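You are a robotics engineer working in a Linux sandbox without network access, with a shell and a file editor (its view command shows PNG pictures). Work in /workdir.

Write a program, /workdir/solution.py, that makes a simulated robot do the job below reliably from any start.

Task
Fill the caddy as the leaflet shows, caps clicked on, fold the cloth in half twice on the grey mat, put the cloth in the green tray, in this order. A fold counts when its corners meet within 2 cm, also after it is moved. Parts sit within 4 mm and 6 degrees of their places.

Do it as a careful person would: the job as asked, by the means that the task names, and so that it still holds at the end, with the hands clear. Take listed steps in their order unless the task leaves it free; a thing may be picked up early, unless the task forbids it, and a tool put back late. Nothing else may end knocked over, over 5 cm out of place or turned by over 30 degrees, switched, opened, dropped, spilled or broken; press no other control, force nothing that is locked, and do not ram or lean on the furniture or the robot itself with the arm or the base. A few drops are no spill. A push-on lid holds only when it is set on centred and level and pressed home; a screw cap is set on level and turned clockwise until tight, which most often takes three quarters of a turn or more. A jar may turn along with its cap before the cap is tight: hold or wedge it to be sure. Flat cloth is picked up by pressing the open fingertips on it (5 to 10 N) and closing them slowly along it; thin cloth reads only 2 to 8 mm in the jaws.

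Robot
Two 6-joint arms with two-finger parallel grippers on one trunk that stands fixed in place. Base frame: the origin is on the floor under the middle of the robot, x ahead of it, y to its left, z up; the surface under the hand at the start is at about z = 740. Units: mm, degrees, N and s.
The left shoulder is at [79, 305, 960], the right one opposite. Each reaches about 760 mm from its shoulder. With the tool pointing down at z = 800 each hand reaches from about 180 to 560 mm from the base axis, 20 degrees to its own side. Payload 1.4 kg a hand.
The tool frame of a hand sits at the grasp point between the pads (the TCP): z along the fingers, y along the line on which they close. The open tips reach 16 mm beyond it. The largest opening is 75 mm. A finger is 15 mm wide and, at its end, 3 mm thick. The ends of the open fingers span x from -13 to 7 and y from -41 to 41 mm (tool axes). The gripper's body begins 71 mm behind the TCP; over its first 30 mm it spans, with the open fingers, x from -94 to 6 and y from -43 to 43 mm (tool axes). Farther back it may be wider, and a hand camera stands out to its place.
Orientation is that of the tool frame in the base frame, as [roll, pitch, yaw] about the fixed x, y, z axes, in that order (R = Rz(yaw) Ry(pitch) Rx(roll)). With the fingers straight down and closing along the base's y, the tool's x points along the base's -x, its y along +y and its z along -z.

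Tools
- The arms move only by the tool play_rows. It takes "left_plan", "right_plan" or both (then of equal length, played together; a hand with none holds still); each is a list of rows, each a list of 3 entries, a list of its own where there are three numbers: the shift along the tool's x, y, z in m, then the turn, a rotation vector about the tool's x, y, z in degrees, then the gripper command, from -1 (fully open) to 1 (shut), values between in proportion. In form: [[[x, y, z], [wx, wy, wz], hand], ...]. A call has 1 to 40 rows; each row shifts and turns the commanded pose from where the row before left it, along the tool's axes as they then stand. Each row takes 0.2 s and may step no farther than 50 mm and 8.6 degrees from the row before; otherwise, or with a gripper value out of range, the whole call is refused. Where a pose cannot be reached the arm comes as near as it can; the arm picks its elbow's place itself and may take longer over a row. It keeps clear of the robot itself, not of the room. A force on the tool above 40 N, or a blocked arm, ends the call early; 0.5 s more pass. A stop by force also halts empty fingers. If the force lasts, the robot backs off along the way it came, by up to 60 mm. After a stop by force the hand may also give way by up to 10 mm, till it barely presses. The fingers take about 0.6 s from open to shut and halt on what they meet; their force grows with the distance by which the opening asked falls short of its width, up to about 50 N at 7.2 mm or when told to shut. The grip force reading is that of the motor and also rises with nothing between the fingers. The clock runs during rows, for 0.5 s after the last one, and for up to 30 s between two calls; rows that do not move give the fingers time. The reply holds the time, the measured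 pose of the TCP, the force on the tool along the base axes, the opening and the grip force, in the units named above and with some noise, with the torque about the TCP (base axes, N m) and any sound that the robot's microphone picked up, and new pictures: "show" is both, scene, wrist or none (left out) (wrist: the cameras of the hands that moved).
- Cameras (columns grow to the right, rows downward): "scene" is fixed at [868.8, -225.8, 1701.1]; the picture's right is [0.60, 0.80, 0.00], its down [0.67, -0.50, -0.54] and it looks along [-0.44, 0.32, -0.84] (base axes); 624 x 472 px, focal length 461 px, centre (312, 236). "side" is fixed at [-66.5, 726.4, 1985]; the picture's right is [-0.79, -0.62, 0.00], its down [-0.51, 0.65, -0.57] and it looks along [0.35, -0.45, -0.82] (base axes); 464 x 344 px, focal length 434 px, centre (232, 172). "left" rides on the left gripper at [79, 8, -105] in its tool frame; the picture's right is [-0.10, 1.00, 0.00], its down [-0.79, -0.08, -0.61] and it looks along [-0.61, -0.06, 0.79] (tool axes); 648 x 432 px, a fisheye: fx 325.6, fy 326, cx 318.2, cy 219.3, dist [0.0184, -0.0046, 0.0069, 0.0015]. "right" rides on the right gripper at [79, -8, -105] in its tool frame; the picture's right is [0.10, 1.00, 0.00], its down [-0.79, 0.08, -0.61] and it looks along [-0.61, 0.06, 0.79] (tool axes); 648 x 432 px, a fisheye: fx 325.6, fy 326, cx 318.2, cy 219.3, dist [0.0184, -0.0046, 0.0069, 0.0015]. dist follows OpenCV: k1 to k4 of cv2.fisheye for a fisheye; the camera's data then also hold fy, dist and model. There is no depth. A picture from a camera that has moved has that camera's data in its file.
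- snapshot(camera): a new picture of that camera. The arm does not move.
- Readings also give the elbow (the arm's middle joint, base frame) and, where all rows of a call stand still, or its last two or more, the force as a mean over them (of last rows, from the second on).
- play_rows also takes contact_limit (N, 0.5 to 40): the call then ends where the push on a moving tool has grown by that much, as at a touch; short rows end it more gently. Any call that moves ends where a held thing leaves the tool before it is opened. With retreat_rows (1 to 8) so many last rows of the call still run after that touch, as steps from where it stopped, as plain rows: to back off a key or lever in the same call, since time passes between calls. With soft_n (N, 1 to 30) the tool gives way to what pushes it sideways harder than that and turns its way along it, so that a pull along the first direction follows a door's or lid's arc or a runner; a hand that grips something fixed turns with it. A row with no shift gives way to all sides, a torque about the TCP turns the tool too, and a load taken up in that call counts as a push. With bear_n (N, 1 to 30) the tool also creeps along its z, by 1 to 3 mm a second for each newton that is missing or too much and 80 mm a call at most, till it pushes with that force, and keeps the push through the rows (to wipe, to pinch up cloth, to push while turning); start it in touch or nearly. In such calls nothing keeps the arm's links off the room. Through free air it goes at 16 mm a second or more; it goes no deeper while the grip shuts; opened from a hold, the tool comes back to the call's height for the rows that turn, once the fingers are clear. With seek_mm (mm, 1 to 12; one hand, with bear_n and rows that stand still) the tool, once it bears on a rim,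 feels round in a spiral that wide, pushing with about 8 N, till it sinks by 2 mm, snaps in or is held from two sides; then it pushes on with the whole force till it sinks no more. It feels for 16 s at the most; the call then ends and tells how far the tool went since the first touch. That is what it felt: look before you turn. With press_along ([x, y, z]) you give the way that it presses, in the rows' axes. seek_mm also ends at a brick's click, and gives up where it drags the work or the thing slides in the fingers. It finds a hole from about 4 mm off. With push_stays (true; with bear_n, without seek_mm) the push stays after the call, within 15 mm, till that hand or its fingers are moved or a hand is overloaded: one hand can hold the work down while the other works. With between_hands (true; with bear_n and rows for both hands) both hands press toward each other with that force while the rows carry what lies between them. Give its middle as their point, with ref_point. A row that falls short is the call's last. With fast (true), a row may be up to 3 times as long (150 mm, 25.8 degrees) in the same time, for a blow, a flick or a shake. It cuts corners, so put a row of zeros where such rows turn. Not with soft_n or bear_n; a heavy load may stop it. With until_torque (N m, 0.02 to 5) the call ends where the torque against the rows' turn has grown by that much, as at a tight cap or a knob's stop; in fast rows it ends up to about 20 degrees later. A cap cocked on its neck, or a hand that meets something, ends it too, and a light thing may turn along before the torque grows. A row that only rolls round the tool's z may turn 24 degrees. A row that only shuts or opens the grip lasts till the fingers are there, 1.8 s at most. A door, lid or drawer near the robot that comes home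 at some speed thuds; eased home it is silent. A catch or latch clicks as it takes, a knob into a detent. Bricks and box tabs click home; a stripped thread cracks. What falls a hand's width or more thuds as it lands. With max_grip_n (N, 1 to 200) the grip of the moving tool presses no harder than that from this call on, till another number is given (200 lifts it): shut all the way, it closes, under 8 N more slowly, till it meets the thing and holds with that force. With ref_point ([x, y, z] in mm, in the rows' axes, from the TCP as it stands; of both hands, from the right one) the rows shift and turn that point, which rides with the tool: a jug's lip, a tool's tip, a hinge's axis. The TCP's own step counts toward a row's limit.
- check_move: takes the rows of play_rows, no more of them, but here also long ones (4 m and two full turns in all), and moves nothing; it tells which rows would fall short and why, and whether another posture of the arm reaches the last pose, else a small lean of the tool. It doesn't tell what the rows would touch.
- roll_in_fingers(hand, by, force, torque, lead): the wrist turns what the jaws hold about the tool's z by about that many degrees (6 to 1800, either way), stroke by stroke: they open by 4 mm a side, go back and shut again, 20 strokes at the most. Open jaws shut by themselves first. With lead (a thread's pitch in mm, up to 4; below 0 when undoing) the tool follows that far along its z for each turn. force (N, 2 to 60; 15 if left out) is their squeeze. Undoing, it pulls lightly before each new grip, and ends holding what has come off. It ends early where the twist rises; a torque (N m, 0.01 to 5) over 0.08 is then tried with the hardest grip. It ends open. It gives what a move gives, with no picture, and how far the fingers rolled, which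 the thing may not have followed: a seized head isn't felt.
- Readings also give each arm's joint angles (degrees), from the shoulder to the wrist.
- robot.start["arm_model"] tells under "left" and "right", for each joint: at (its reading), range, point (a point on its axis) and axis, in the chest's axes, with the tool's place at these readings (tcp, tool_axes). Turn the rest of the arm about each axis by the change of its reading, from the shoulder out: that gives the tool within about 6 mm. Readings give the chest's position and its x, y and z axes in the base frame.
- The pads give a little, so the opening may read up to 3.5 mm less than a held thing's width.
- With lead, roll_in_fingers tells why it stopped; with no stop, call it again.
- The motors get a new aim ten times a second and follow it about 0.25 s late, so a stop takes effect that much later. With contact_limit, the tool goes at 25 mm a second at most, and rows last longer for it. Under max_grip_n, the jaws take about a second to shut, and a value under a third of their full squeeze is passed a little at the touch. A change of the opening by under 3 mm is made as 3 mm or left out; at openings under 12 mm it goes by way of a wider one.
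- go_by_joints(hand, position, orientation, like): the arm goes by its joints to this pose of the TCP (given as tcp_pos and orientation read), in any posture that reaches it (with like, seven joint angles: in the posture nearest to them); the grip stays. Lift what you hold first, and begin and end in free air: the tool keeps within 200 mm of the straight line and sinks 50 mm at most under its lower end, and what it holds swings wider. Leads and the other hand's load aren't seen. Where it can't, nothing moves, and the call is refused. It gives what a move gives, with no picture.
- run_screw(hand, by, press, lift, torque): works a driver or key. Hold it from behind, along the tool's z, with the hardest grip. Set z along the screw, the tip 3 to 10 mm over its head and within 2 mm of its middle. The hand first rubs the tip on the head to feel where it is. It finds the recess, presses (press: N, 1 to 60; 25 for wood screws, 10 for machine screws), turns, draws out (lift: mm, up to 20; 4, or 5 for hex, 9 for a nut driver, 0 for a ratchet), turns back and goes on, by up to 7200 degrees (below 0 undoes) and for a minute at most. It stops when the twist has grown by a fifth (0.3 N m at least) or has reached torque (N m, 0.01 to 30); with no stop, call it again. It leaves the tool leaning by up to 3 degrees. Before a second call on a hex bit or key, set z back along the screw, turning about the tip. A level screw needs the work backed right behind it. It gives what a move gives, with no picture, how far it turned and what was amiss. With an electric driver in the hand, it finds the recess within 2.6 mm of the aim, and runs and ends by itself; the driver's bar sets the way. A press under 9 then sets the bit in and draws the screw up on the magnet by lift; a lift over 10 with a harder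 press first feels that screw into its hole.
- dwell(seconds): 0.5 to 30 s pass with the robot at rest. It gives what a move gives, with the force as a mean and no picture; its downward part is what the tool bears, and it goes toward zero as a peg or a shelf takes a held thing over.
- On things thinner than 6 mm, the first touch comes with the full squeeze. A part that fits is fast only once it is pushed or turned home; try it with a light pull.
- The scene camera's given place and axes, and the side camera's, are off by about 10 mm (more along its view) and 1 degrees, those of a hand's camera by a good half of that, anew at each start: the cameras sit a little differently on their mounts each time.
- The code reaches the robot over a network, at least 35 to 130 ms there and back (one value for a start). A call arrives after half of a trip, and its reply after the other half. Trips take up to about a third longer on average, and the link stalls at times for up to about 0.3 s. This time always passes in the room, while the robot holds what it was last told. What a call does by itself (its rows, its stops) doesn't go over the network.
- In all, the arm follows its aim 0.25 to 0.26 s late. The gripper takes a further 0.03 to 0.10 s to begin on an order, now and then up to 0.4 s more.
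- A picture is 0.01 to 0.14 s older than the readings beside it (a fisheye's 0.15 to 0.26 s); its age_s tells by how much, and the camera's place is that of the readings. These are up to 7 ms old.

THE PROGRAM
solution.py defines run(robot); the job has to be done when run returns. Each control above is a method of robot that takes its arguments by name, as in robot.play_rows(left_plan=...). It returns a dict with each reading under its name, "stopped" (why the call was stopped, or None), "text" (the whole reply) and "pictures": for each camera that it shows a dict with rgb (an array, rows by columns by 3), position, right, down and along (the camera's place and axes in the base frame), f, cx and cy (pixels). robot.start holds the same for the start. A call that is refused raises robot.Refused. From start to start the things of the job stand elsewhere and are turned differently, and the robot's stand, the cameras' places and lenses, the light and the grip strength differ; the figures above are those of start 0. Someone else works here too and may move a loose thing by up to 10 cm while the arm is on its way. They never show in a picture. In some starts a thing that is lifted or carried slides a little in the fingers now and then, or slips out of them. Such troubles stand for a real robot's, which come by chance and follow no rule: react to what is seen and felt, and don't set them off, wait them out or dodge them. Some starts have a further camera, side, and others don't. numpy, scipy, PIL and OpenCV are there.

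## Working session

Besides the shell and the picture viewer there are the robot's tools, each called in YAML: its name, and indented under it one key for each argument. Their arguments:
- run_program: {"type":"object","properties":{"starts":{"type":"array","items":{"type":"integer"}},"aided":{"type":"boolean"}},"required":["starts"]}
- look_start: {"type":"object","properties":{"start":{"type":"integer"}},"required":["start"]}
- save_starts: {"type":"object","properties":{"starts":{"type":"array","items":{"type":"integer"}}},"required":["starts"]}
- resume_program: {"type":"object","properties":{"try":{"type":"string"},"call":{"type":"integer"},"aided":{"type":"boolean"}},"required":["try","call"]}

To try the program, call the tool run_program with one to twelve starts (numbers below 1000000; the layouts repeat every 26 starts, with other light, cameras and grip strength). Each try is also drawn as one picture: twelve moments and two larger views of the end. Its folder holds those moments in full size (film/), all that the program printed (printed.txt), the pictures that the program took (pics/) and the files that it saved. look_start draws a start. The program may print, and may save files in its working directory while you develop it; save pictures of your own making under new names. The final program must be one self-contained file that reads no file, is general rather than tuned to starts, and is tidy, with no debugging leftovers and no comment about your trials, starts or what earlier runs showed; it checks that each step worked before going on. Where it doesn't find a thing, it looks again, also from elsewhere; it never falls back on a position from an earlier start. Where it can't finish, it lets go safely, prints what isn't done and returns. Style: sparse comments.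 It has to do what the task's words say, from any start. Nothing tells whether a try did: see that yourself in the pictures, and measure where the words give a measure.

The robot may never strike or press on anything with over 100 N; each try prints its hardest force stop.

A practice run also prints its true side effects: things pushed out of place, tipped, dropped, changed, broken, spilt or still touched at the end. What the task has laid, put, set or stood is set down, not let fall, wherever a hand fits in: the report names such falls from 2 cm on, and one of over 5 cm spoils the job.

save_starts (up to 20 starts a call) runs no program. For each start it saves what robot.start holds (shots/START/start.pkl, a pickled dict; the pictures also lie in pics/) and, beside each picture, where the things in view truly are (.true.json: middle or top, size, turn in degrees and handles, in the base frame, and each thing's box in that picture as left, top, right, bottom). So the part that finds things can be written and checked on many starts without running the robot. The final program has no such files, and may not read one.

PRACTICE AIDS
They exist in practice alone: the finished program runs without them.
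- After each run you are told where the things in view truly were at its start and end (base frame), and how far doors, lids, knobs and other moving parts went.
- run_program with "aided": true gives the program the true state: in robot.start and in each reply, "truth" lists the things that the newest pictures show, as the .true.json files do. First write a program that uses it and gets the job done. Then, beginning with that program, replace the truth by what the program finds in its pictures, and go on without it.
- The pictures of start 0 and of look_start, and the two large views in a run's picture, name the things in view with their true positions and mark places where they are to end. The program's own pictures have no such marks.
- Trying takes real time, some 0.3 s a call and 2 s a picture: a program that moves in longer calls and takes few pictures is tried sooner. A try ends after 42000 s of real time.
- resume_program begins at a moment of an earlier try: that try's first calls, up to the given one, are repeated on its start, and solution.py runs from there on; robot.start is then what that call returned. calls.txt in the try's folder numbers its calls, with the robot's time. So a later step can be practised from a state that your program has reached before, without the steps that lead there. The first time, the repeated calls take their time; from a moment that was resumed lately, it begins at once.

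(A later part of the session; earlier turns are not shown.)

```bash
cd /workdir && python3 t143.py 163 164 165 166 167 168 178; ./lg.sh 178_start1014 '^bottle 0' 70
```

```text
163.54  t60 STUCK t37 G36 .9 .9 .8dddLL
163.72  t61 G36 STUCK sw(0.7:3) .6L t36 G36 .7 .7 .6 .6 sw(0.9:3) .7 .6dddddd sw(0.9:19) .7 sw(0.9:-8) .7 sw(0.8:-36) .7 .8 sw(0.9:-2) .6 .6 .7 .7 .6dddddd sw(1.0:-2) .8 .8 .8 .7 .8 sw(1.0:-7) .9dddddd sw(0.7:-3) .8 STUCK sw(0.9:0) .7L t48 G36 .9 .9 .9dddLL
164.66  t61 G36 sw(0.7:-3) .7 STUCK .7L t43 G36 .8 .9 .8dddLL
164.68  t36 STUCK t48 G36 .9 sw(0.6:-1) .8 .9 .7 .8 .8dddLLL sw(0.8:-2) .6 .7 .9 .9 1.0 .9dddLLL sw(0.6:1) .8 sw(0.8:2) .6 sw(0.8:4) .7 .8 .8dddLL
164.76  t66 STUCK t36 G36 sw(0.9:-4) .9 .6dddLL
165.1025  t60 G36 sw(1.0:-4) .6 .7 sw(0.9:0) .5dddLL
165.51  t36 G22 .7 .9 sw(0.8:-4) .9 .9dddLL
166.79  t67 G36 .7 .8 .8dddddLL
166.80  t66 G36 .8 .7 .7dddddLL
166.87  t60 G22 sw(0.9:34) .2 STUCK sw(0.9:3) .4L t28 G22 .9 sw(0.9:-2) .4 sw(0.9:-2) .5 sw(1.0:-3) .5 sw(0.9:1) .4 sw(0.9:1) .4dddddLL STUCK t31 G22 STUCK t68 G22 .9 1.0 1.0dddddd sw(1.0:10) .8 .8dddddLLL sw(0.9:-11) .9 .8 .8 .7 .8 .7ddddLL
178.1014  t63 G22 sw(1.0:9) -1. sw(0.9:-1) -1. -1. sw(0.8:17) -1. STUCK sw(1.0:-29) -1.L t60 G22 sw(1.0:-4) -1. sw(-1.:-36) -1. sw(-1.:-36) -1.dddLLL -1. sw(-1.:-36) -1.dddddd sw(-1.:-36) -1. sw(-1.:-36) -1.dddddd -1. STUCK -1.L t67 G22 sw(1.0:3) -1. -1. sw(-1.:-36) -1
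178.1015  t42 G36 .9 .9 .8 .8ddddLL
178.1020  t18 G36 STUCK sw(0.9:1) .6L t19 G36 .8 sw(0.9:1) .5 .6 sw(0.9:2) .6 sw(1.0:1) .5 sw(1.0:-1) .5dddLL
47
bottle 0 534; refit bottle 0.96 moved [0.3 0.5 -0] err [0.1 0.4 1] tilt 0; take left tilt 63 q5 -54 q6 -52 cost 17 True; refit bottle 0.84 moved [-0.7 0.7 0.1] err [-0.7 1.2 1.2] tilt 0; gripped 21.4 of 22.0 miss [0.1 1 0.2]; put cost 8 left tilt 65 q5 66 q6 107; swing 1.00 [-0.7 8.8 -1.1] tilt 20 true [24]; slid? -1.00 -> -1.00; hold -1.00 [0 0 -0] [0 0 0] 21.4; refit caddy 0.88 moved [0.3 2.4 -0.4] err [-0.2 1.6 0.4] tilt 1; put cost 10 left tilt 57 q5 57 q6 104; swing 0.95 [-0.1 -1.4 -0.1] tilt 28 true [30]; hold -1.00 [0 0 -0] [0 0 0] 21.4; refit caddy 0.85 moved [0.7 -1.4 0.2] err [0.5 0.2 0.6] tilt 1; hold -1.00 [0 0 -0] [0 0 0] 21.4; refit caddy -1.00 moved [0 0 0] err [0.5 0.2 0.6] tilt 1; miss [-2.3 0 -0.9] skew 0.8; swing 0.88 [-2.5 16.9 -3] tilt 27 true [8]; slid? -1.00 -> -1.00; hold -1.00 [0 0 0] [0 0 0] 21.4; unmoved? 0.15 / 0.42 [-0.5 -1.1 -0]; refit caddy 0.42 moved [-0.5 -1.1 -0] err [-0.1 -0.9 0.6] tilt 1; miss [-8 -27.3 -10] skew 16.1; put cost inf left tilt 41 q5 nan q6 nan; STUCK the bottle does not go in 567; swing 1.00 [1.4 -29.1 2] tilt 8 true [8]; slid? -1.00 -> -1.00; hold -1.00 [0 0 0] [0 0 0] 21.4; put cost 21 left tilt 69 q5 -62 q6 -54; lowered [2.4 -0.3 3.5];bottle 1 581; refit bottle 0.91 moved [0 -0.4 -0] err [-5.7 6.3 -0] tilt 0; take left tilt 60 q5 -55 q6 -65 cost 21 True; refit bottle 0.97 moved [3.8 -4.4 -0.1] err [-1.9 1.9 -0.1] tilt 0; gripped 21.2 of 22.0 miss [1.2 -1.8 -1.4]; put cost 9 left tilt 60 q5 60 q6 106; swing 1.00 [1.3 -3.9 2.5] tilt 30 true [27]; slid? -1.00 -> -1.00; hold -1.00 [-0 0 0] [0 0 0] 21.2; refit caddy 0.91 moved [0.1 0.9 0.1] err [0 0 0.7] tilt 1; swing -1.00 [0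 -36 0] tilt 26 true [15]; hold -1.00 [-0 0 0] [0 0 0] 21.2; refit caddy -1.00 moved [0 0 0] err [0 0 0.7] tilt 1; miss [1.7 -0.1 -0.8] skew 1.1; swing -1.00 [0 -36 0] tilt 26 true [15]; hold -1.00 [-0 0 0] [0 0 0] 21.2; refit caddy -1.00 moved [0 0 0] err [0 0 0.7] tilt 1; miss [0.4 0.5 -1.2] skew 0.8; dip [-0.6 3.4 17.2] 2.3; dip [-0.1 -2.7 13.5] 6.2; dip [1.5 -3 13.2] 6.5; lowered [5.2 0.3 15.3]; lowered [7.8 2.6 14.7]; lowered [8.3 2.7 14.6]; hold -1.00 [-0 0 0] [0 0 0] 21.2; put cost 8 left tilt 64 q5 64 q6 106; swing -1.00 [0 -36 0] tilt 48 true [9]; hold -1.00 [-0 0 0] [0 0 0] 21.2; refit caddy -1.00 moved [0 0 0] err [0 0 0.7] tilt 1; miss [0.5 1.5 -2.7] skew 0.2; stray [3.1 1.1 0]; dip [0.7 -4 21.1] -1.1; dip [3.8 2.8 20.3] -0.4; dip [3.9 2.9 19.5] 0.4; dip [1.2 4.7 20.2] -0.6; dip [7.9 7.1 18.8] 0.8; dip [7.4 6 19.5] 0.1; swing -1.00 [0 -36 0] tilt 46 true [8]; hold -1.00 [-0 0 0] [0 0 0] 21.2; put cost 8 left tilt 64 q5 64 q6 106; swing -1.00 [0 -36 0] tilt 48 true [9];
```

```bash
cd /workdir && cat > t145.py <<'E'
from off import *
import os,copy
D=[]
for d in sorted(glob.glob('runs/1[5-7]*_start*')):
    run=d[5:]
    if int(run[:3])<154 or not os.path.exists(d+'/states.pkl'): continue
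    try: S=load(d+'/states.pkl')
    except Exception as e: continue
    S=[s for s in S if any(a[2]=='bottle' for a in s[2])]
    if not S: continue
    try:
        try: b=bench(run,'survey')
        except IndexError: b=bench(run,'*')
    except Exception as e: print(run,repr(e)[:60]); continue
    L=load(d+'/log.pkl');R={n:r for n,name,kw,r in L}
    T={}
    for n,name,kw,r in L:
        for t in r.get('truth') or []:
            if t['name']=='grey mat':T[t['name']]=t
    if not T: continue
    W=to_world(b.mat,T)
    P={side:sorted(glob.glob(f'{d}/pics/*_{side}.png'),key=lambda f:int(f.split('/')[-1].split('_')[0])) for side in ('left','right')}
    N={side:[n for n,name,kw,r in L if name!='start' and side in r['pictures']] for side in P}
    for n,side,A,things,_ in S:
        t=[t for t in R[n].get('truth') or [] if 'bottle' in t['name']]
        k=len(P[side])-len(N[side])+N[side].index(n)
        if not P[side] or k<0: continue
        D.append(dict(run=run,n=n,side=side,A=A,things=things,true=t and t[0],W=(W.p,W.R),f=P[side][k]))
    dump(b.__dict__,f'tmp/b_{run}.pkl')
pickle.dump(D,open('tmp/bottles.pkl','wb'));print(len(D),sum(bool(x['true']) for x in D))
E
python3 t145.py 2>&1 | tail; du -sh tmp/b_178_start1014.pkl
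```

```text
158_start53 IndexError('list index out of range')
583 583
36K	tmp/b_178_start1014.pkl
```

```bash
cd /workdir && cat > bot.py <<'E'
from off import *
import lib
D=pickle.load(open('tmp/bottles.pkl','rb'))
_B={}
def case(x):
    run=x['run']
    if run not in _B:
        b=Job.__new__(Job);b.__dict__.update(undump(f'tmp/b_{run}.pkl'));_B[run]=b
    b=_B[run];by={t.name:t for t in b.things}
    for a,(q,o,held,hold) in zip(b.arms,x['A']): a.q,a.opening,a.held,a.hold=q,o,by.get(held),hold and Pose(*hold)
    for name,(p,R,base) in x['things'].items(): by[name].pose,by[name].base=Pose(p,R),by.get(base)
    view=View(getattr(b,x['side']),cv2.imread(x['f'])[...,::-1].copy())
    arm=[a for a in b.arms if a.held is b.bottle][0]
    return b,arm,view
def true_hold(x,arm):
    """hold from the true centre and tilt; swing about the tool's y"""
    tool=arm.tool();t=x['true'];c=Pose(*x['W']).carry(np.array([t['centre']],float))[0]
    sw=np.arange(-70,70,.25);R=rot(1,sw)@arm.hold.R
    tilt=np.degrees(np.arccos(np.clip((tool.R@R)[:,2,2],-1,1)));ct=tool.inv().carry(c[None])[0]
    off=np.abs(np.cross(R[:,:,2],PAD-ct)[:,1])
    k=(np.abs(tilt-t.get('tilt',0))+.15*np.maximum(off-6,0)+.01*np.abs(sw)).argmin()
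    return Pose(ct-58*R[k,:,2],R[k]),sw[k]
def draw(view,pose,im=None,col=(0,255,0),shape=None):
    im=np.ascontiguousarray(view.rgb[...,::-1]) if im is None else im;shape=shape or BOTTLE
    eye=pose.inv().carry(view.pose.p[None])[0];o=shape.outline(eye);o=o[~hidden(o[:,0],eye,shape.solids,-.7)]
    for u in view.pixels(pose.carry(o[:,0])): cv2.circle(im,tuple(int(round(v)) for v in u),1,col,-1)
    return im
E
cat > t146.py <<'E'
from bot import *
own=[(i,x) for i,x in enumerate(D) if x['A'][0 if x['side']=='left' else 1][2]=='bottle']
print(len(own))
last=None
for i,x in own:
    b,arm,view=case(x);h,sw=true_hold(x,arm)
    st=arm.hold.inv().carry(PAD[None])[0];st2=h.inv().carry(PAD[None])[0]
    a=np.degrees(np.arctan2(arm.hold.R[0,2],-arm.hold.R[2,2]))
    if x['run']!=last: print('\n'+x['run'].replace('_start','.'),i,'a%.0f z%.0f:'%(a,st[2]),end='')
    last=x['run']
    e=h.p-arm.hold.p
    print(' %.0f'%sw+('/%.0f'%norm(e) if norm(e)>4 else ''),end='')
E
python3 t146.py | cut -c1-170
```

```text
501

154.32 0 a-18 z67: 0 2 3 -0
154.35 6 a-36 z46: -0 0/10 2/8 3/7 3/8 3/8 3/7 12/14 1/9 2/8 2/7 -1 -1 2/8 -1/12 -2/11 -5/6 0/5 -1 1 2 1 2 1/4 -4/4
154.41 53 a-54 z94: 1 0/5 0 0 1 1 1 0 1
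154.43 62 a-72 z66: -1 -1 0 -0 0/4
154.44 67 a-72 z66: -0 0 0 -0 0 2/5
154.45 73 a-60 z65: -0 1 -1 1
154.46 77 a-54 z65: 0/5 -2 -0 -1
154.47 81 a-42 z65: -0 2 -0 -1/4 -0 -1 1
154.50 88 a-36 z64: 0 3/5 2 -1
154.51 94 a-36 z93: 2 2 -0/5 1 -0/6 1 0/4 2 2 -2/5
155.10 105 a-66 z65: 0 -0 -1 2/6
155.12 109 a-42 z65: 0 1 0 0 1 1
155.13 115 a-36 z46: 0 0 1
155.18 118 a-60 z65: -3 -3 -4 1
155.4 122 a-24 z46: -0/5 -0 -0 0
156.0 127 a-42 z65: 0 2 0 1 -1
156.12 132 a-42 z65: 0 0 0 -1
156.13 136 a-36 z46: -2/6 -0/5 -1/5 1/4
156.18 140 a-60 z65: -3 -3 -2 -0
156.30 144 a-24 z46: -0 0 0 0 0
156.4 149 a-24 z46: -0 -0 0
156.44 152 a-54 z67: 0 2 -0 0
156.56 156 a-42 z65: -0 1 0 -1
156.70 160 a-60 z65: -2 1 -3 -3
157.12 164 a-42 z65: -0 0 0 -0 0 0
157.13 170 a-36 z46: 0 0 -0 -0
157.44 174 a-60 z65: -3 -3 -2 -3 -2
158.52 179 a-42 z47: -0 0 -1 0
158.54 183 a-42 z65: -5 -3 -4 -1
158.56 187 a-36 z46: 0 0 0 0
158.58 191 a-42 z47: -1 -0 0 0 -0 -1
158.62 197 a-66 z65: -0 -1 -1 1
158.63 201 a-42 z47: -1 0 0 0/4
158.70 205 a-60 z65: -2 -2 -2 -0
163.52 209 a-42 z65: -0 0 0 1
163.53 213 a-60 z65: 2 2 -1
163.54 216 a-36 z64: 1 0 2 2
163.58 220 a-36 z46: 0 0 0 0
163.65 224 a-42 z65: -0 -1 -0 -0
163.72 228 a-60 z65: 2/33 0/25 2/25 5/24 4/24 4/23 -4/20 19/27 -6/17 -31/34 -2/12 -3/12 -2/12 -0/13 -1/12 -1/12 -1/12 -0/12 -2/12 -1/12 -2/12 -2/12 -2/12 -10/14 -4/18 -0/
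164.1025 268 a-66 z65: 1 0 0 -0
164.49 272 a-60 z65: -3 -3 -2 -2
164.51 276 a-36 z93: 1 2 1 -1
164.59 280 a-54 z65: -1 1 -0 0 0
164.64 285 a-48 z65: -1 -2 -2 -2
164.66 289 a-60 z65: 1/4 4/5 4/5 4/5 4/4 4/6 4/5 3 3 3 3 3/4 3/4 4/5 4/5 4/5 4/5 4/5 4/5 4/5 4/5 4/6 4/4 4/5 4/4 4/4 4/5 2 2/4 2/4 2
164.68 329 a48 z65: 0 -0 2/8 -5/9 0/8 -6/10 2/8 1/8 -1/8 -6/11 -6/10 -6/10 2/8 -4/9 -1/8 -3 -6/7 -6/6
164.69 352 a54 z65: 0/5 -1 0/4 -1
164.71 356 a-66 z65: -0 0/4 0/7 1/6 1/5 2
164.76 362 a-36 z64: -14/18 3/5 -1
165.1025 366 a60 z65: -1 4/4 4/5 -3/9
165.27 372 a-48 z65: 0 0 1/4 -1
165.38 376 a-48 z65: -0 -1 -2 -2 0
165.44 381 a-72 z66: -2 -0 -1 0
165.48 385 a-60 z65: -0 -0 0 0
165.49 389 a48 z65: 0 -6/7 0 0
165.51 393 a-36 z93: -5/11 -6/12 -2/6 0/4 1
165.59 399 a-54 z65: -1 -0 0
165.66 402 a-42 z65: 1 -2 0 2
165.73 406 a-54 z65: -5/6 -4/5 -5/6 -6/6 -4
165.76 411 a-36 z64: -0 2 1 -1
165.77 415 a-36 z93: 2 3 -2
166.79 418 a-66 z65: -1 -1 -1 0
166.80 422 a-66 z65: -1 0 1 -0
166.82 426 a48 z65: -1 -0 -6/8 -1 0
166.83 431 a-42 z65: 0 1 2 0
166.84 435 a-18 z67: 0 -9/11 -2
166.85 438 a-60 z65: 2/4 2/4 1/4 1/5
166.86 442 a-42 z65: 0 4/6 1 0
166.87 446 a60 z94: 46/75 2/13 -2/5 -2 2 2 2 2/6 4 0 -0 -1/4 2 -9/12 -5/5 6 4 4 4 4 -5/9
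166.89 476 a-60 z65: 1 1 0 1
171.1000 480 a-42 z65: 0 0 0 -1
171.1001 484 a-42 z47: 0 0 0 -1 -1 -0
171.1006 490 a-60 z65: -1 -3 -2/4 -3 -2/6 -2 2
171.1007 497 a-42 z65: -0 -0 0 0 0 0 0
171.1008 504 a-42 z65: 1 0 0 0
178.1011 508 a-66 z65: -0/6 0/5 0/6 0/7
178.1012 512 a-36 z64: 0 2 1 1 -0
178.1013 517 a-36 z93: 1 2 0 0
178.1014 521 a66 z94: 5/6 -5/9 -4/8 -4/8 -20/36 0 4/9 4/10 4/9 4/9 4/10 4/10 4/9 4/9 3/8 0/5 -1 -3
178.1015 551 a-42 z65: 0 -0 -1 2 0
178.1016 556 a-66 z65: 0 1/4 1/4
178.1017 559 a-48 z65: 0 0 0
178.1018 562 a48 z65: 0 -1 -1 0
178.1019 566 a-42 z65: 0 1 2 0
178.1020 570 a-18 z67: 0/38 0 1 3 4/5 4 5/5 1
```

```bash
cd /workdir && cat > t147.py <<'E'
from bot import *
ims=[]
for i in map(int,sys.argv[1:]):
    x=D[i];b,arm,view=case(x);h,sw=true_hold(x,arm);tool=arm.tool()
    im=draw(view,tool*arm.hold,col=(0,0,255));draw(view,tool*h,im)
    cv2.putText(im,'%d %s %s sw%.0f'%(i,x['run'],x['side'],sw),(5,15),0,.5,(255,0,255),1);ims.append(cv2.resize(im,(486,324),interpolation=cv2.INTER_AREA))
while len(ims)%3: ims.append(ims[0]*0)
cv2.imwrite('tmp/a.png',np.vstack([np.hstack(ims[k:k+3]) for k in range(0,len(ims),3)]))
E
python3 t147.py 209 213 276 329 331 366 521 446 228
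```

```text
(no output)
```

View /workdir/tmp/a.png

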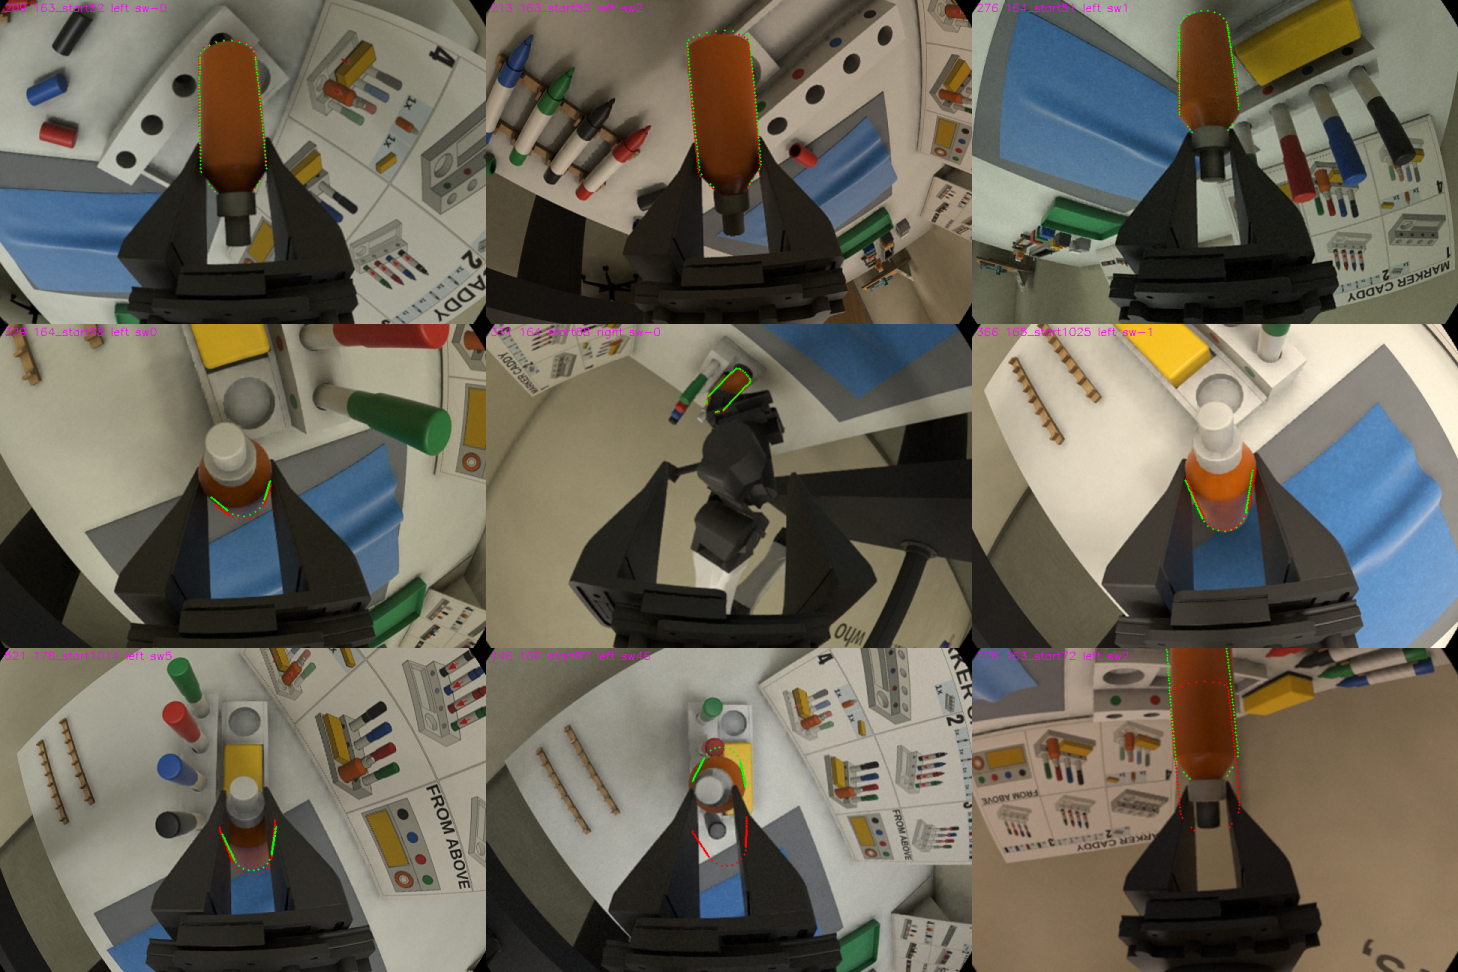

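```bash
cd /workdir && cat > t148.py <<'E'
from off import *
import lib,os
H0=HOLDS[BOTTLE];a=np.degrees(np.arctan2(H0.pose.R[:,0,2],-H0.pose.R[:,2,2]))
seen=set();part=int(sys.argv[1])
for d in sorted(glob.glob('runs/1[6-7]*_start*'),reverse=True):
    run=d[5:];s=int(run.split('start')[1].split('_')[0])%26
    if s in seen or s%2!=part or not glob.glob(d+'/ck_*_eraser_*'): continue
    seen.add(s)
    f=sorted(glob.glob(d+'/ck_*_eraser_*'),key=lambda f:int(f.split('ck_')[1].split('_')[0]))[0]
    b=Job.__new__(Job);b.__dict__.update(undump(f));b=modern(b) if int(run[:3])<165 else b
    out=[]
    for name,m in (('neg',(a<0)&(H0.width>30)),('negneck',(a<0)&(H0.width<30)),('pos',(a>0)&(H0.width>30)),('posneck',(a>0)&(H0.width<30))):
        HOLDS[BOTTLE]=H0[m];takes=b.takes(b.bottle);c,st=b.choose(b.bottle,takes,b.seat(b.bottle))
        o='%s %.0f'%(name,c)+(' a%.0f'%np.degrees(np.arctan2(st.hold.R[0,2],-st.hold.R[2,2])) if st else '')
        if name=='neg' and c>25 and takes:
            cl=b.clearings(b.bottle,b.seat(b.bottle));o+=' detour %.0f'%b.choose(b.bottle,takes,cl)[0]
        out.append(o)
    print(s,run,' | '.join(out),flush=True)
E
(python3 t148.py 0 > tmp/o0 2>&1 & python3 t148.py 1 > tmp/o1 2>&1; wait); sort -n tmp/o0 tmp/o1
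```

```text
0 178_start1014 neg 24 a-60 | negneck 19 a-66 | pos 18 a48 | posneck 17 a66
1 178_start1015 neg 7 a-48 | negneck 12 a-72 | pos 13 a54 | posneck 18 a54
2 178_start1016 neg 7 a-66 | negneck 12 a-60 | pos 7 a54 | posneck 12 a60
3 178_start1017 neg 7 a-60 | negneck 12 a-36 | pos 7 a60 | posneck 12 a60
4 178_start1018 neg 8 a-66 | negneck 12 a-60 | pos 7 a48 | posneck 12 a54
5 178_start1019 neg 7 a-48 | negneck 12 a-72 | pos 7 a60 | posneck 13 a60
6 178_start1020 neg 11 a-18 | negneck 13 a-24 | pos 18 a48 | posneck 15 a30
7 166_start85 neg 7 a-66 | negneck 12 a-48 | pos 11 a36 | posneck 14 a72
8 166_start86 neg 7 a-66 | negneck 12 a-48 | pos 7 a54 | posneck 12 a36
9 166_start87 neg 26 a-54 detour 34 | negneck 18 a-30 | pos 22 a48 | posneck 18 a60
11 166_start89 neg 7 a-42 | negneck 12 a-60 | pos 7 a60 | posneck 12 a54
12 165_start38 neg 7 a-48 | negneck 12 a-54 | pos 8 a48 | posneck 13 a48
14 165_start66 neg 7 a-54 | negneck 12 a-78 | pos 8 a48 | posneck 12 a60
16 164_start68 neg 7 a-36 | negneck 12 a-42 | pos 7 a36 | posneck 12 a36
17 164_start69 neg 7 a-42 | negneck 12 a-60 | pos 7 a48 | posneck 12 a60
18 165_start44 neg 10 a-72 | negneck 13 a-66 | pos inf | posneck inf
19 164_start71 neg 7 a-60 | negneck 12 a-60 | pos 14 a30 | posneck 15 a72
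21 165_start73 neg 7 a-54 | negneck 12 a-60 | pos 7 a42 | posneck 12 a54
22 165_start48 neg 7 a-60 | negneck 12 a-36 | pos 8 a54 | posneck 13 a54
23 178_start1011 neg 7 a-60 | negneck 12 a-78 | pos 7 a42 | posneck 12 a42
24 178_start1012 neg 8 a-36 | negneck 12 a-42 | pos inf | posneck 22 a30
25 178_start1013 neg inf | negneck 14 a-36 | pos inf | posneck inf
```

```bash
cd /workdir && cat > t149.py <<'E'
from bot import *
ims=[]
for i in map(int,sys.argv[1:]):
    x=D[i];b,arm,view=case(x);h,sw=true_hold(x,arm);tool=arm.tool()
    red,green,blue=cv2.split(cv2.GaussianBlur(view.colour,(0,0),.9))
    uv=view.pixels((tool*h).carry(np.array([[0,0,z] for z in (10,40,70)],float)));print(i,sample(view.colour,uv).ravel())
    A=[view.dullness,1-1.2*(red-blue)/(red+.15),1-1.8*(red-green)/(red+.12),1-2*np.minimum(red-green,2*(green-blue))/(red+.12)]
    row=[view.rgb[...,::-1]]+[cv2.cvtColor(np.uint8(np.clip(a*200,0,255)),cv2.COLOR_GRAY2BGR) for a in A]
    ims.append(np.vstack([r[:300,220:400] for r in row[:1]+row[1:]]))
cv2.imwrite('tmp/a.png',cv2.resize(np.hstack(ims),None,fx=.8,fy=.8,interpolation=cv2.INTER_AREA))
E
python3 t149.py 209 213 276 228 240 300 420 575
```

```text
Traceback (most recent call last):
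  File "/workdir/t149.py", line 5, in <module>
    red,green,blue=cv2.split(cv2.GaussianBlur(view.colour,(0,0),.9))
                                              ^^^^^^^^^^^
  File "/workdir/lib.py", line 450, in colour
    level = max((self.white() / self.lens.cast).max(), .65 * self.lens.level)
                                                             ^^^^^^^^^^^^^^^
AttributeError: 'Lens' object has no attribute 'level'
```

View /workdir/tmp/a.png

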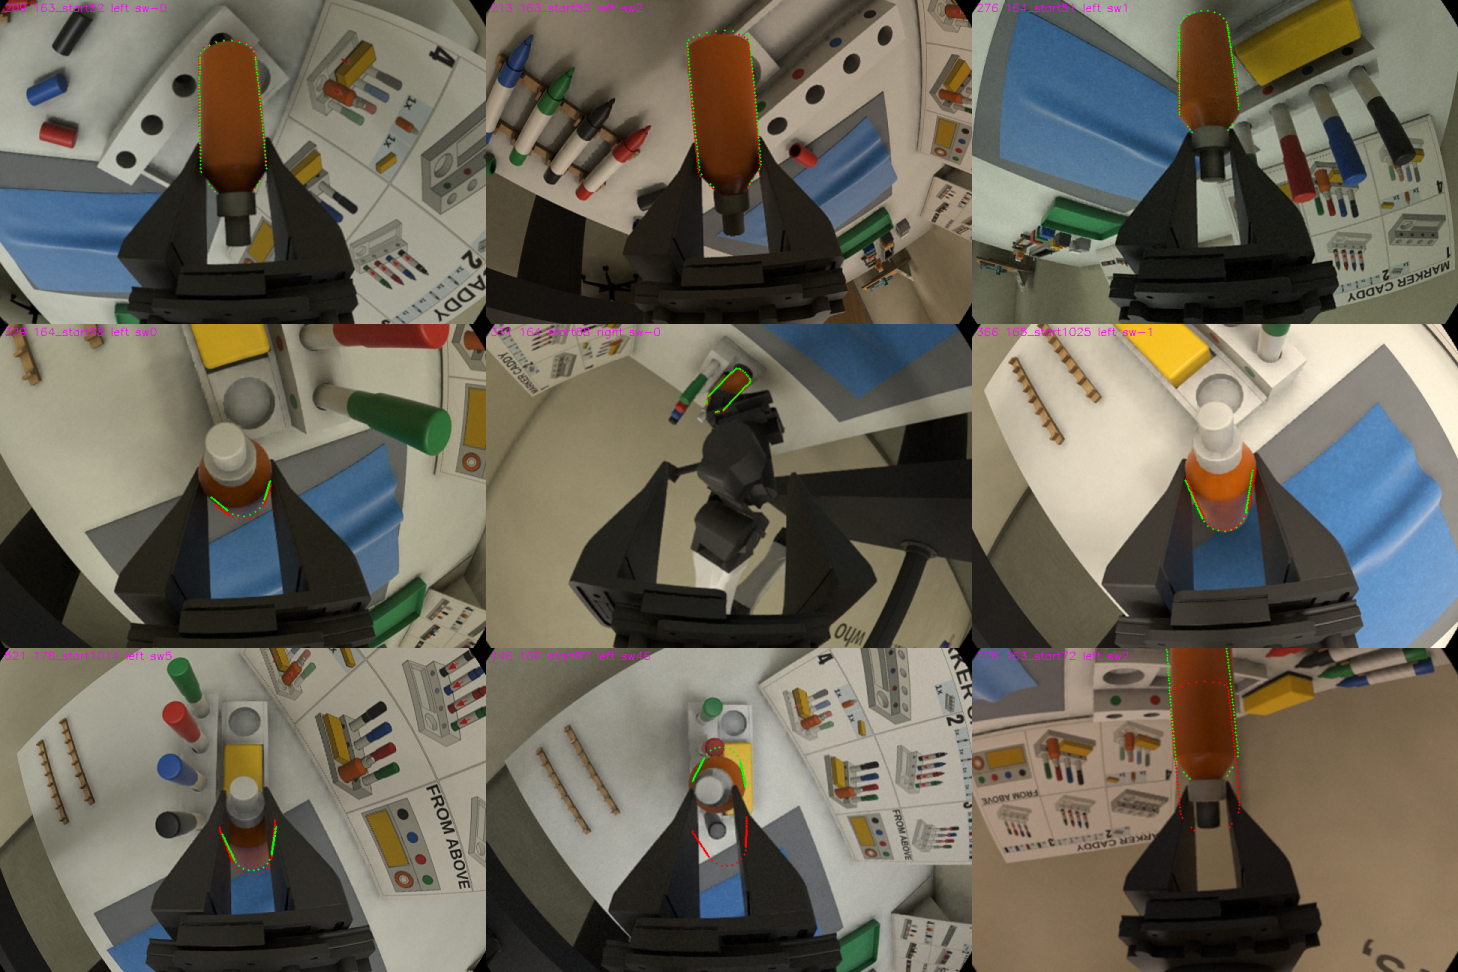

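```bash
cd /workdir && sed -i 's/^_B={}/_B={};Lens.level=170./' bot.py && python3 t149.py 209 213 276 228 240 300 420 575
```

```text
209 [0.71 0.35 0.12 0.69 0.36 0.13 0.57 0.3  0.12]
213 [0.66 0.33 0.11 0.58 0.29 0.09 0.49 0.24 0.06]
276 [0.56 0.3  0.14 0.54 0.29 0.12 0.46 0.22 0.04]
228 [0.62 0.31 0.09 0.5  0.23 0.04 0.47 0.21 0.02]
240 [0.65 0.36 0.19 0.66 0.33 0.11 0.19 0.2  0.2 ]
300 [0.58 0.3  0.13 0.55 0.29 0.12 0.5  0.25 0.09]
420 [0.54 0.29 0.11 0.49 0.26 0.1  0.43 0.23 0.09]
575 [0.42 0.22 0.09 0.49 0.27 0.11 0.49 0.24 0.06]
```

View /workdir/tmp/a.png

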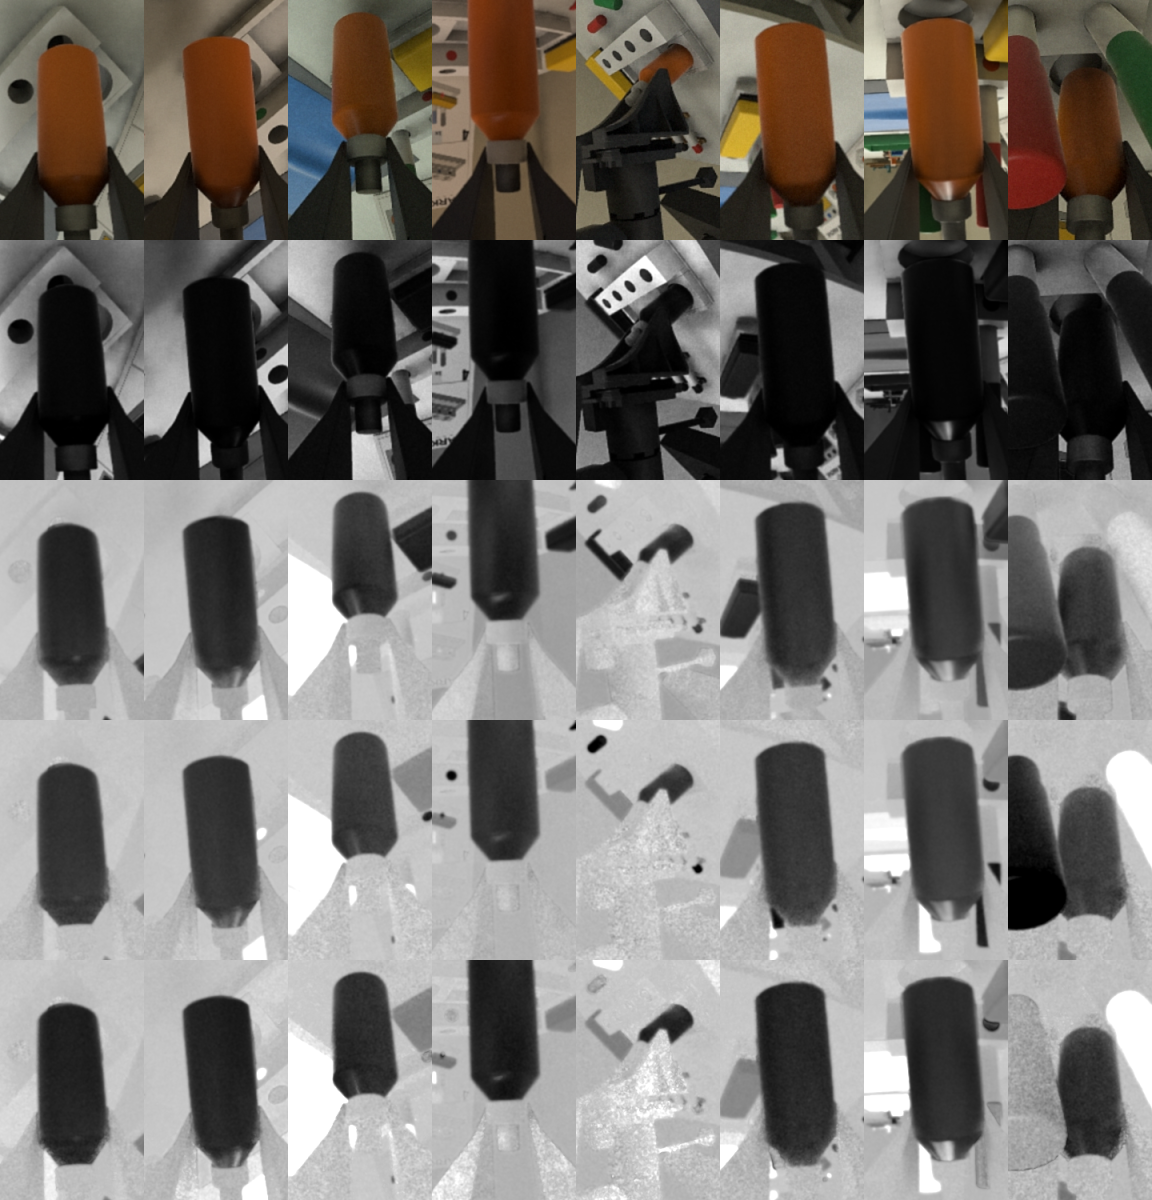

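```bash
cd /workdir && for f in src/*.py; do cp $f dev/old23_$(basename $f .py).txt; done && cat > tmp/e.py <<'E'
from ed import *
sub('src/d_view.py','''    def edges(self, outline''','''    @cached_property
    def coolness(self):
        """Low on orange alone."""
        red, green, blue = cv2.split(cv2.GaussianBlur(self.colour, (0, 0), .9))
        return 1 - 1.5 * np.clip(np.minimum(red - green, 2 * (green - blue)) / (red + .2), 0, .5)

    def edges(self, outline''')
E
PYTHONPATH=. python3 tmp/e.py; python3 build.py; cat > t150.py <<'E'
from bot import *
own=[(i,x) for i,x in enumerate(D) if x['A'][0 if x['side']=='left' else 1][2]=='bottle' and int(x['run'][:3])>=163]
C=[];cnt={}
for i,x in own:
    b,arm,view=case(x)
    cnt[x['run']]=cnt.get(x['run'],0)+1
    if arm.hold.R[0,2]<0 and cnt[x['run']] in (1,3): 
        h,sw=true_hold(x,arm);view.coolness;view.clear;C.append((i,view,h))
print(len(C))
def mk(R,z1,z2,r2,z0=0): return Shape(lathe([(z0,R),(z1,R),(z2,r2)],('free','white')),[rod(0,z1,R),rod(z1,102,r2),rod(102,117,7)],BOTTLE.balls,'coolness')
def ev(p):
    S=mk(*p);sc=[];E=[]
    for i,view,h in C:
        g,s=fit(S,h,[view],[3,1,3,1,3,1],(8,4,2),frame=view.tool,about=PAD);sc.append(s)
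        E.append([*(h.R.T@(g.p-h.p))[2:],*((g*h.inv()*Pose(PAD)).p-PAD),turn_of(g.R@h.R.T)[1]])
    print(p,'%.3f'%np.mean(sc),np.median(E,0),np.std(E,0),flush=True)
for p in eval(sys.argv[1]): ev(p)
E
python3 t150.py "[(18.25,76,87,11),(18.7,76,87,11),(19,76,87,11),(19,77.5,87,11),(19,76,88.5,11),(19,76,85.5,11),(19,76,87,12),(19,76,87,10)]"
```

```text
89
(18.25, 76, 87, 11) 0.756 [ 0.94 -0.9   0.37 -0.54  0.14] [0.97 1.2  0.68 1.67 1.84]
(18.7, 76, 87, 11) 0.785 [ 0.57 -1.53  0.27  1.23  0.49] [0.98 1.08 0.67 1.7  2.05]
(19, 76, 87, 11) 0.774 [ 0.14 -1.96  0.17  1.95  0.79] [1.   1.14 0.69 1.66 2.35]
(19, 77.5, 87, 11) 0.773 [ 0.26 -1.93  0.2   1.96  0.77] [1.   1.12 0.7  1.72 2.28]
(19, 76, 88.5, 11) 0.776 [-0.06 -1.71  0.22  1.75  0.12] [1.04 1.02 0.67 1.58 2.15]
(19, 76, 85.5, 11) 0.778 [ 0.1  -1.76  0.2   1.83  0.14] [0.98 1.14 0.67 1.35 2.42]
(19, 76, 87, 12) 0.762 [ 0.57 -1.99  0.24  1.68  0.85] [1.14 1.17 0.68 1.99 2.31]
(19, 76, 87, 10) 0.770 [ 0.27 -1.75  0.18  1.78  0.8 ] [1.04 1.15 0.67 1.71 2.64]
```

```bash
cd /workdir && cat > t151.py <<'E'
from bot import *
def mk(R,z1,z2,r2,z0=0): return Shape(lathe([(z0,R),(z1,R),(z2,r2)],('free','white')),[rod(0,z1,R),rod(z1,102,r2),rod(102,117,7)],BOTTLE.balls,'coolness')
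S=mk(*eval(sys.argv[1]));ims=[]
for i in map(int,sys.argv[2:]):
    x=D[i];b,arm,view=case(x);h,sw=true_hold(x,arm)
    g,s=fit(S,h,[view],[3,1,3,1,3,1],(8,4,2),frame=view.tool,about=PAD);pose=view.tool*g
    eye=pose.inv().carry(view.pose.p[None])[0];o=S.outline(eye);o=o[~hidden(o[:,0],eye,S.solids,-.7)]
    col=[]
    for im in (np.uint8(np.clip(view.colour[...,::-1]*330,0,255)),cv2.cvtColor(np.uint8(np.clip(view.coolness*(160+60*view.clear),0,255)),cv2.COLOR_GRAY2BGR)):
        im=cv2.resize(im[:300,240:380],None,fx=2.2,fy=2.2,interpolation=cv2.INTER_CUBIC)
        for u in view.pixels(pose.carry(o[:,0])): cv2.circle(im,(int((u[0]-239.5)*2.2),int((u[1]+.5)*2.2)),1,(0,255,0),-1)
        col.append(im)
    ims.append(np.vstack(col));print(i,s)
cv2.imwrite('tmp/a.png',np.hstack(ims))
E
python3 t151.py "(18.5,76,87,11)" 209 213 276 300 420
```

```text
209 0.8048780487804879
213 0.7411764705882353
276 0.9285714285714286
300 0.7710843373493976
420 0.7241379310344828
```

View /workdir/tmp/a.png

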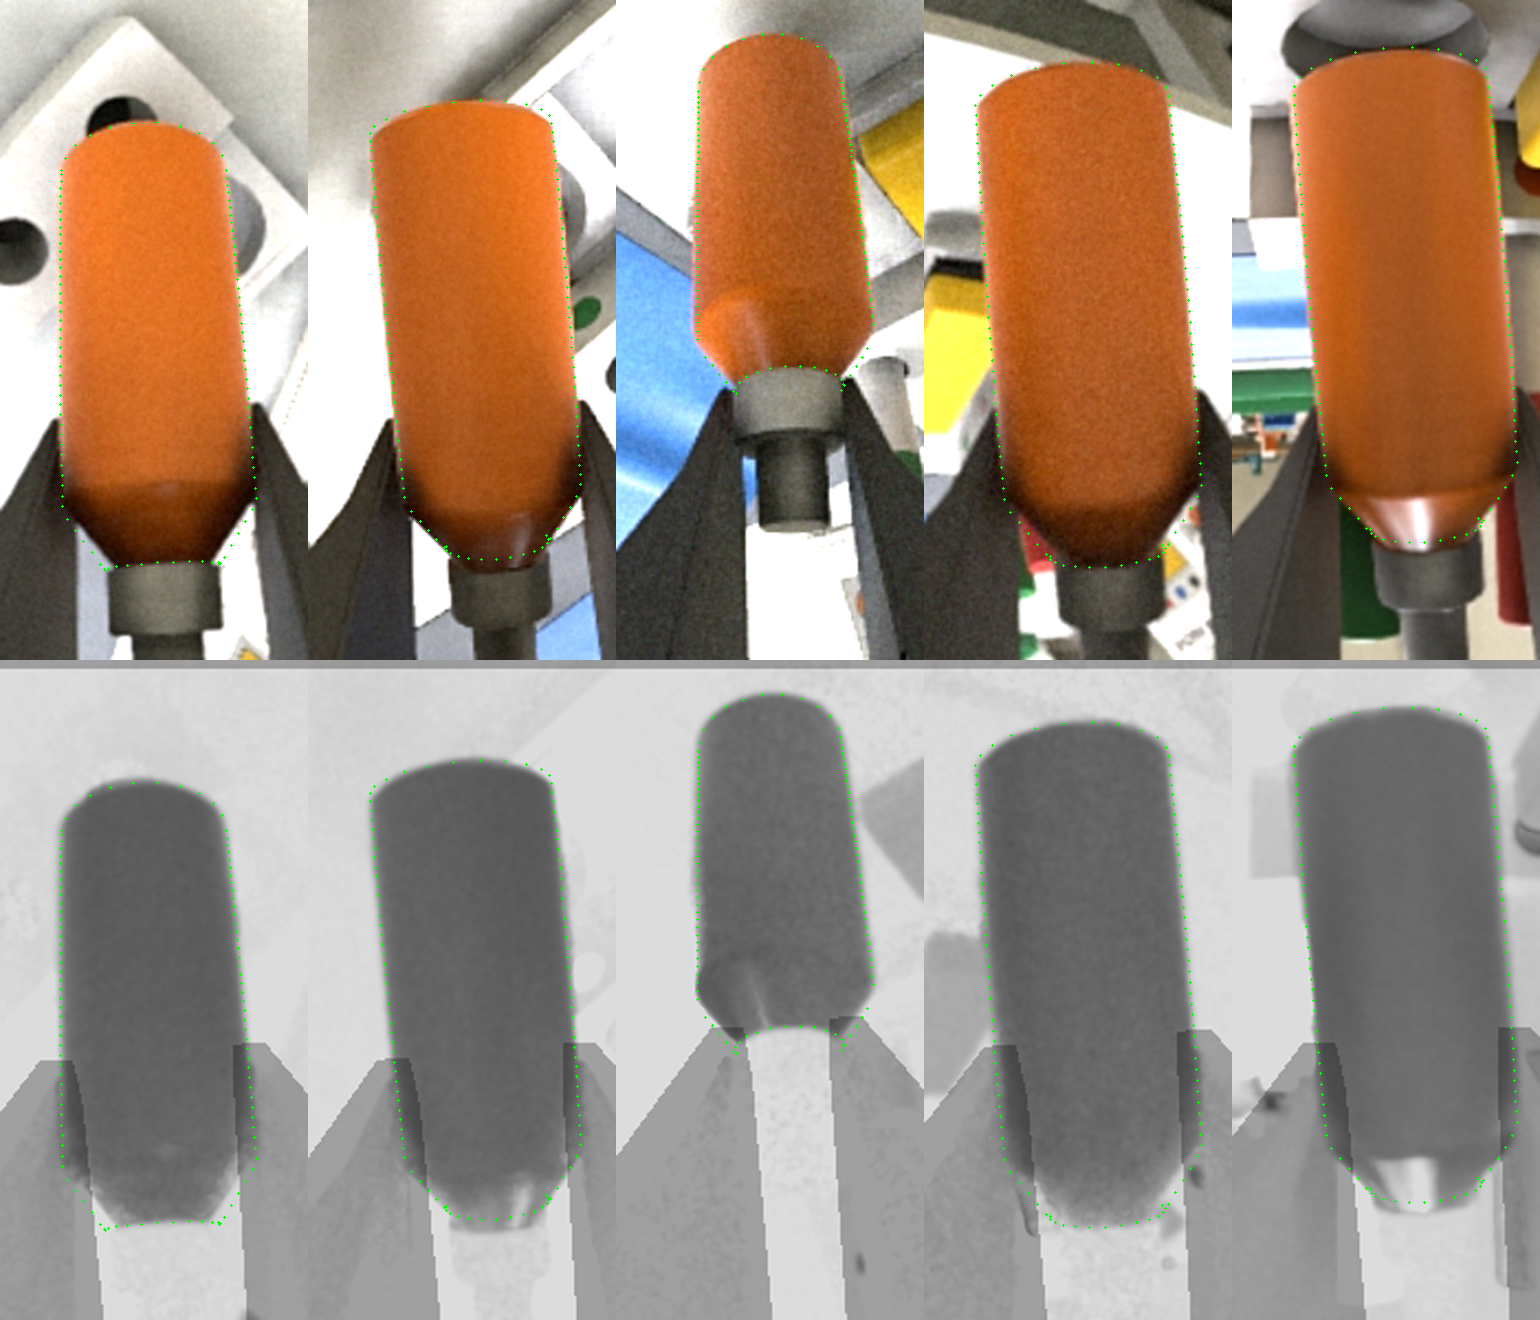

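```bash
cd /workdir && sed -i 's|/ (red + .2), 0, .5)|/ (red + .12), 0, .5)|' src/d_view.py && python3 build.py && (python3 t150.py "[(18.4,76,87,9.5),(18.4,74.5,87,9.5),(18.4,73,87,9.5),(18.4,74.5,88,9.5),(18.4,74.5,86,9.5),(18.4,74.5,87,8.5)]" > tmp/o0 & python3 t150.py "[(18.4,74.5,87,10.3),(18.4,74.5,87,9.5,.7),(18.4,74.5,87,9.5,1.4),(18.7,74.5,87,9.5,.7),(18.1,74.5,87,9.5,.7),(18.4,74.5,89,9.5,.7)]" >tmp/o1; wait); cat tmp/o0 tmp/o1
```

```text
89
(18.4, 76, 87, 9.5) 0.789 [ 0.72 -1.12  0.28  0.33  0.36] [0.88 1.11 0.65 1.55 2.2 ]
(18.4, 74.5, 87, 9.5) 0.797 [ 0.71 -1.13  0.26  0.36  0.59] [0.9  1.12 0.67 1.64 2.21]
(18.4, 73, 87, 9.5) 0.791 [ 0.8  -1.22  0.27  0.03  0.54] [0.82 1.07 0.68 1.64 1.98]
(18.4, 74.5, 88, 9.5) 0.795 [ 0.35 -1.01  0.25  0.63  0.08] [0.85 1.16 0.68 1.44 2.01]
(18.4, 74.5, 86, 9.5) 0.802 [ 1.16 -1.26  0.29 -0.08  0.86] [0.78 1.05 0.66 1.23 2.33]
(18.4, 74.5, 87, 8.5) 0.813 [ 0.99 -0.96  0.31 -0.27 -0.05] [0.89 1.05 0.69 1.6  1.93]
89
(18.4, 74.5, 87, 10.3) 0.772 [ 0.66 -1.19  0.21  0.46  0.27] [0.96 1.09 0.67 1.68 2.09]
(18.4, 74.5, 87, 9.5, 0.7) 0.803 [ 0.53 -0.69  0.25  0.25  0.67] [0.84 1.08 0.66 1.7  2.25]
(18.4, 74.5, 87, 9.5, 1.4) 0.796 [ 0.45 -0.29  0.31  0.02  1.04] [0.85 1.09 0.66 1.72 2.5 ]
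(18.7, 74.5, 87, 9.5, 0.7) 0.787 [ 0.39 -1.12  0.23  0.85  0.85] [0.92 1.15 0.65 1.79 2.73]
(18.1, 74.5, 87, 9.5, 0.7) 0.774 [ 0.67 -0.4   0.31 -0.32  0.73] [0.82 1.1  0.66 1.62 1.99]
(18.4, 74.5, 89, 9.5, 0.7) 0.789 [-0.49 -0.57  0.24  1.23  0.17] [0.88 1.19 0.67 1.48 1.91]
```

```bash
cd /workdir && cat > t152.py <<'E'
from bot import *
own=[(i,x) for i,x in enumerate(D) if x['A'][0 if x['side']=='left' else 1][2]=='bottle' and int(x['run'][:3])>=163]
C=[];cnt={}
for i,x in own:
    b,arm,view=case(x)
    cnt[x['run']]=cnt.get(x['run'],0)+1
    if arm.hold.R[0,2]<0 and cnt[x['run']] in (1,3): 
        h,sw=true_hold(x,arm);view.coolness;view.clear;C.append((i,view,h))
prof=eval(sys.argv[1])
S=Shape(lathe(prof,('free','white')),[rod(1,prof[-2][0],prof[-2][1]),rod(70,102,prof[-1][1]),rod(102,117,7)],BOTTLE.balls,sys.argv[2])
Z=[];sc=[]
for i,view,h in C:
    g,s=fit(S,h,[view],[1.5,1,1,1,1,1],(8,4,2),frame=view.tool,about=PAD);pose=view.tool*g;sc.append(s)
    eye=pose.inv().carry(view.pose.p[None])[0];o=S.outline(eye);o=o[~hidden(o[:,0],eye,S.solids,-.7)&view.sees(pose.carry(o[:,0]))]
    uv,n,st=view.edges(placed(o,pose),4,S.contrast);m=np.sum((uv-view.pixels(pose.carry(o[:,0])))*n,1)
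    Z+=list(np.c_[o[:,0,2],np.abs(o[:,1,2])<.1,m,st])
Z=np.array(Z);print(np.mean(sc))
for ring in (1,0):
  for lo in ([0,80] if ring else [0,2,4,10,20,30,40,50,60,70,76,79,82,85]):
    L=[2,4,10,20,30,40,50,60,70,76,79,82,85,99];hi=lo+20 if ring else min(l for l in L if l>lo)
    k=Z[(Z[:,1]==ring)&(Z[:,0]>=lo)&(Z[:,0]<hi)];g=k[k[:,3]>.025]
    if len(g): print(ring,lo,len(k),'found %.2f'%(len(g)/len(k)),np.percentile(g[:,2],[16,50,84]),'%.2f'%np.median(g[:,3]))
E
python3 t152.py "[(.7,18.4),(74.5,18.4),(87,8.5)]" coolness
```

```text
0.7997203889108514
1 0 962 found 0.90 [-0.68  0.13  1.05] 0.22
1 80 1304 found 0.87 [-0.95  0.1   1.71] 0.17
0 0 176 found 0.93 [-0.94 -0.11  0.79] 0.17
0 2 176 found 0.94 [-0.93  0.07  0.82] 0.17
0 4 532 found 0.96 [-0.73  0.02  0.82] 0.17
0 10 712 found 0.99 [-0.63  0.05  0.86] 0.18
0 20 890 found 0.99 [-0.68  0.05  0.99] 0.19
0 30 880 found 0.99 [-0.79 -0.12  0.8 ] 0.20
0 40 848 found 0.99 [-0.86 -0.16  0.62] 0.20
0 50 358 found 1.00 [-1.07 -0.18  0.6 ] 0.21
0 60 111 found 1.00 [-0.98 -0.06  0.74] 0.20
0 70 66 found 0.98 [-0.27  0.53  1.03] 0.24
0 76 28 found 0.89 [-0.21  0.65  1.27] 0.25
0 79 253 found 0.96 [-1.52 -0.36  0.45] 0.23
0 82 158 found 0.96 [-1.62 -0.18  0.53] 0.21
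0 85 163 found 0.92 [-1.47 -0.08  0.89] 0.18
```

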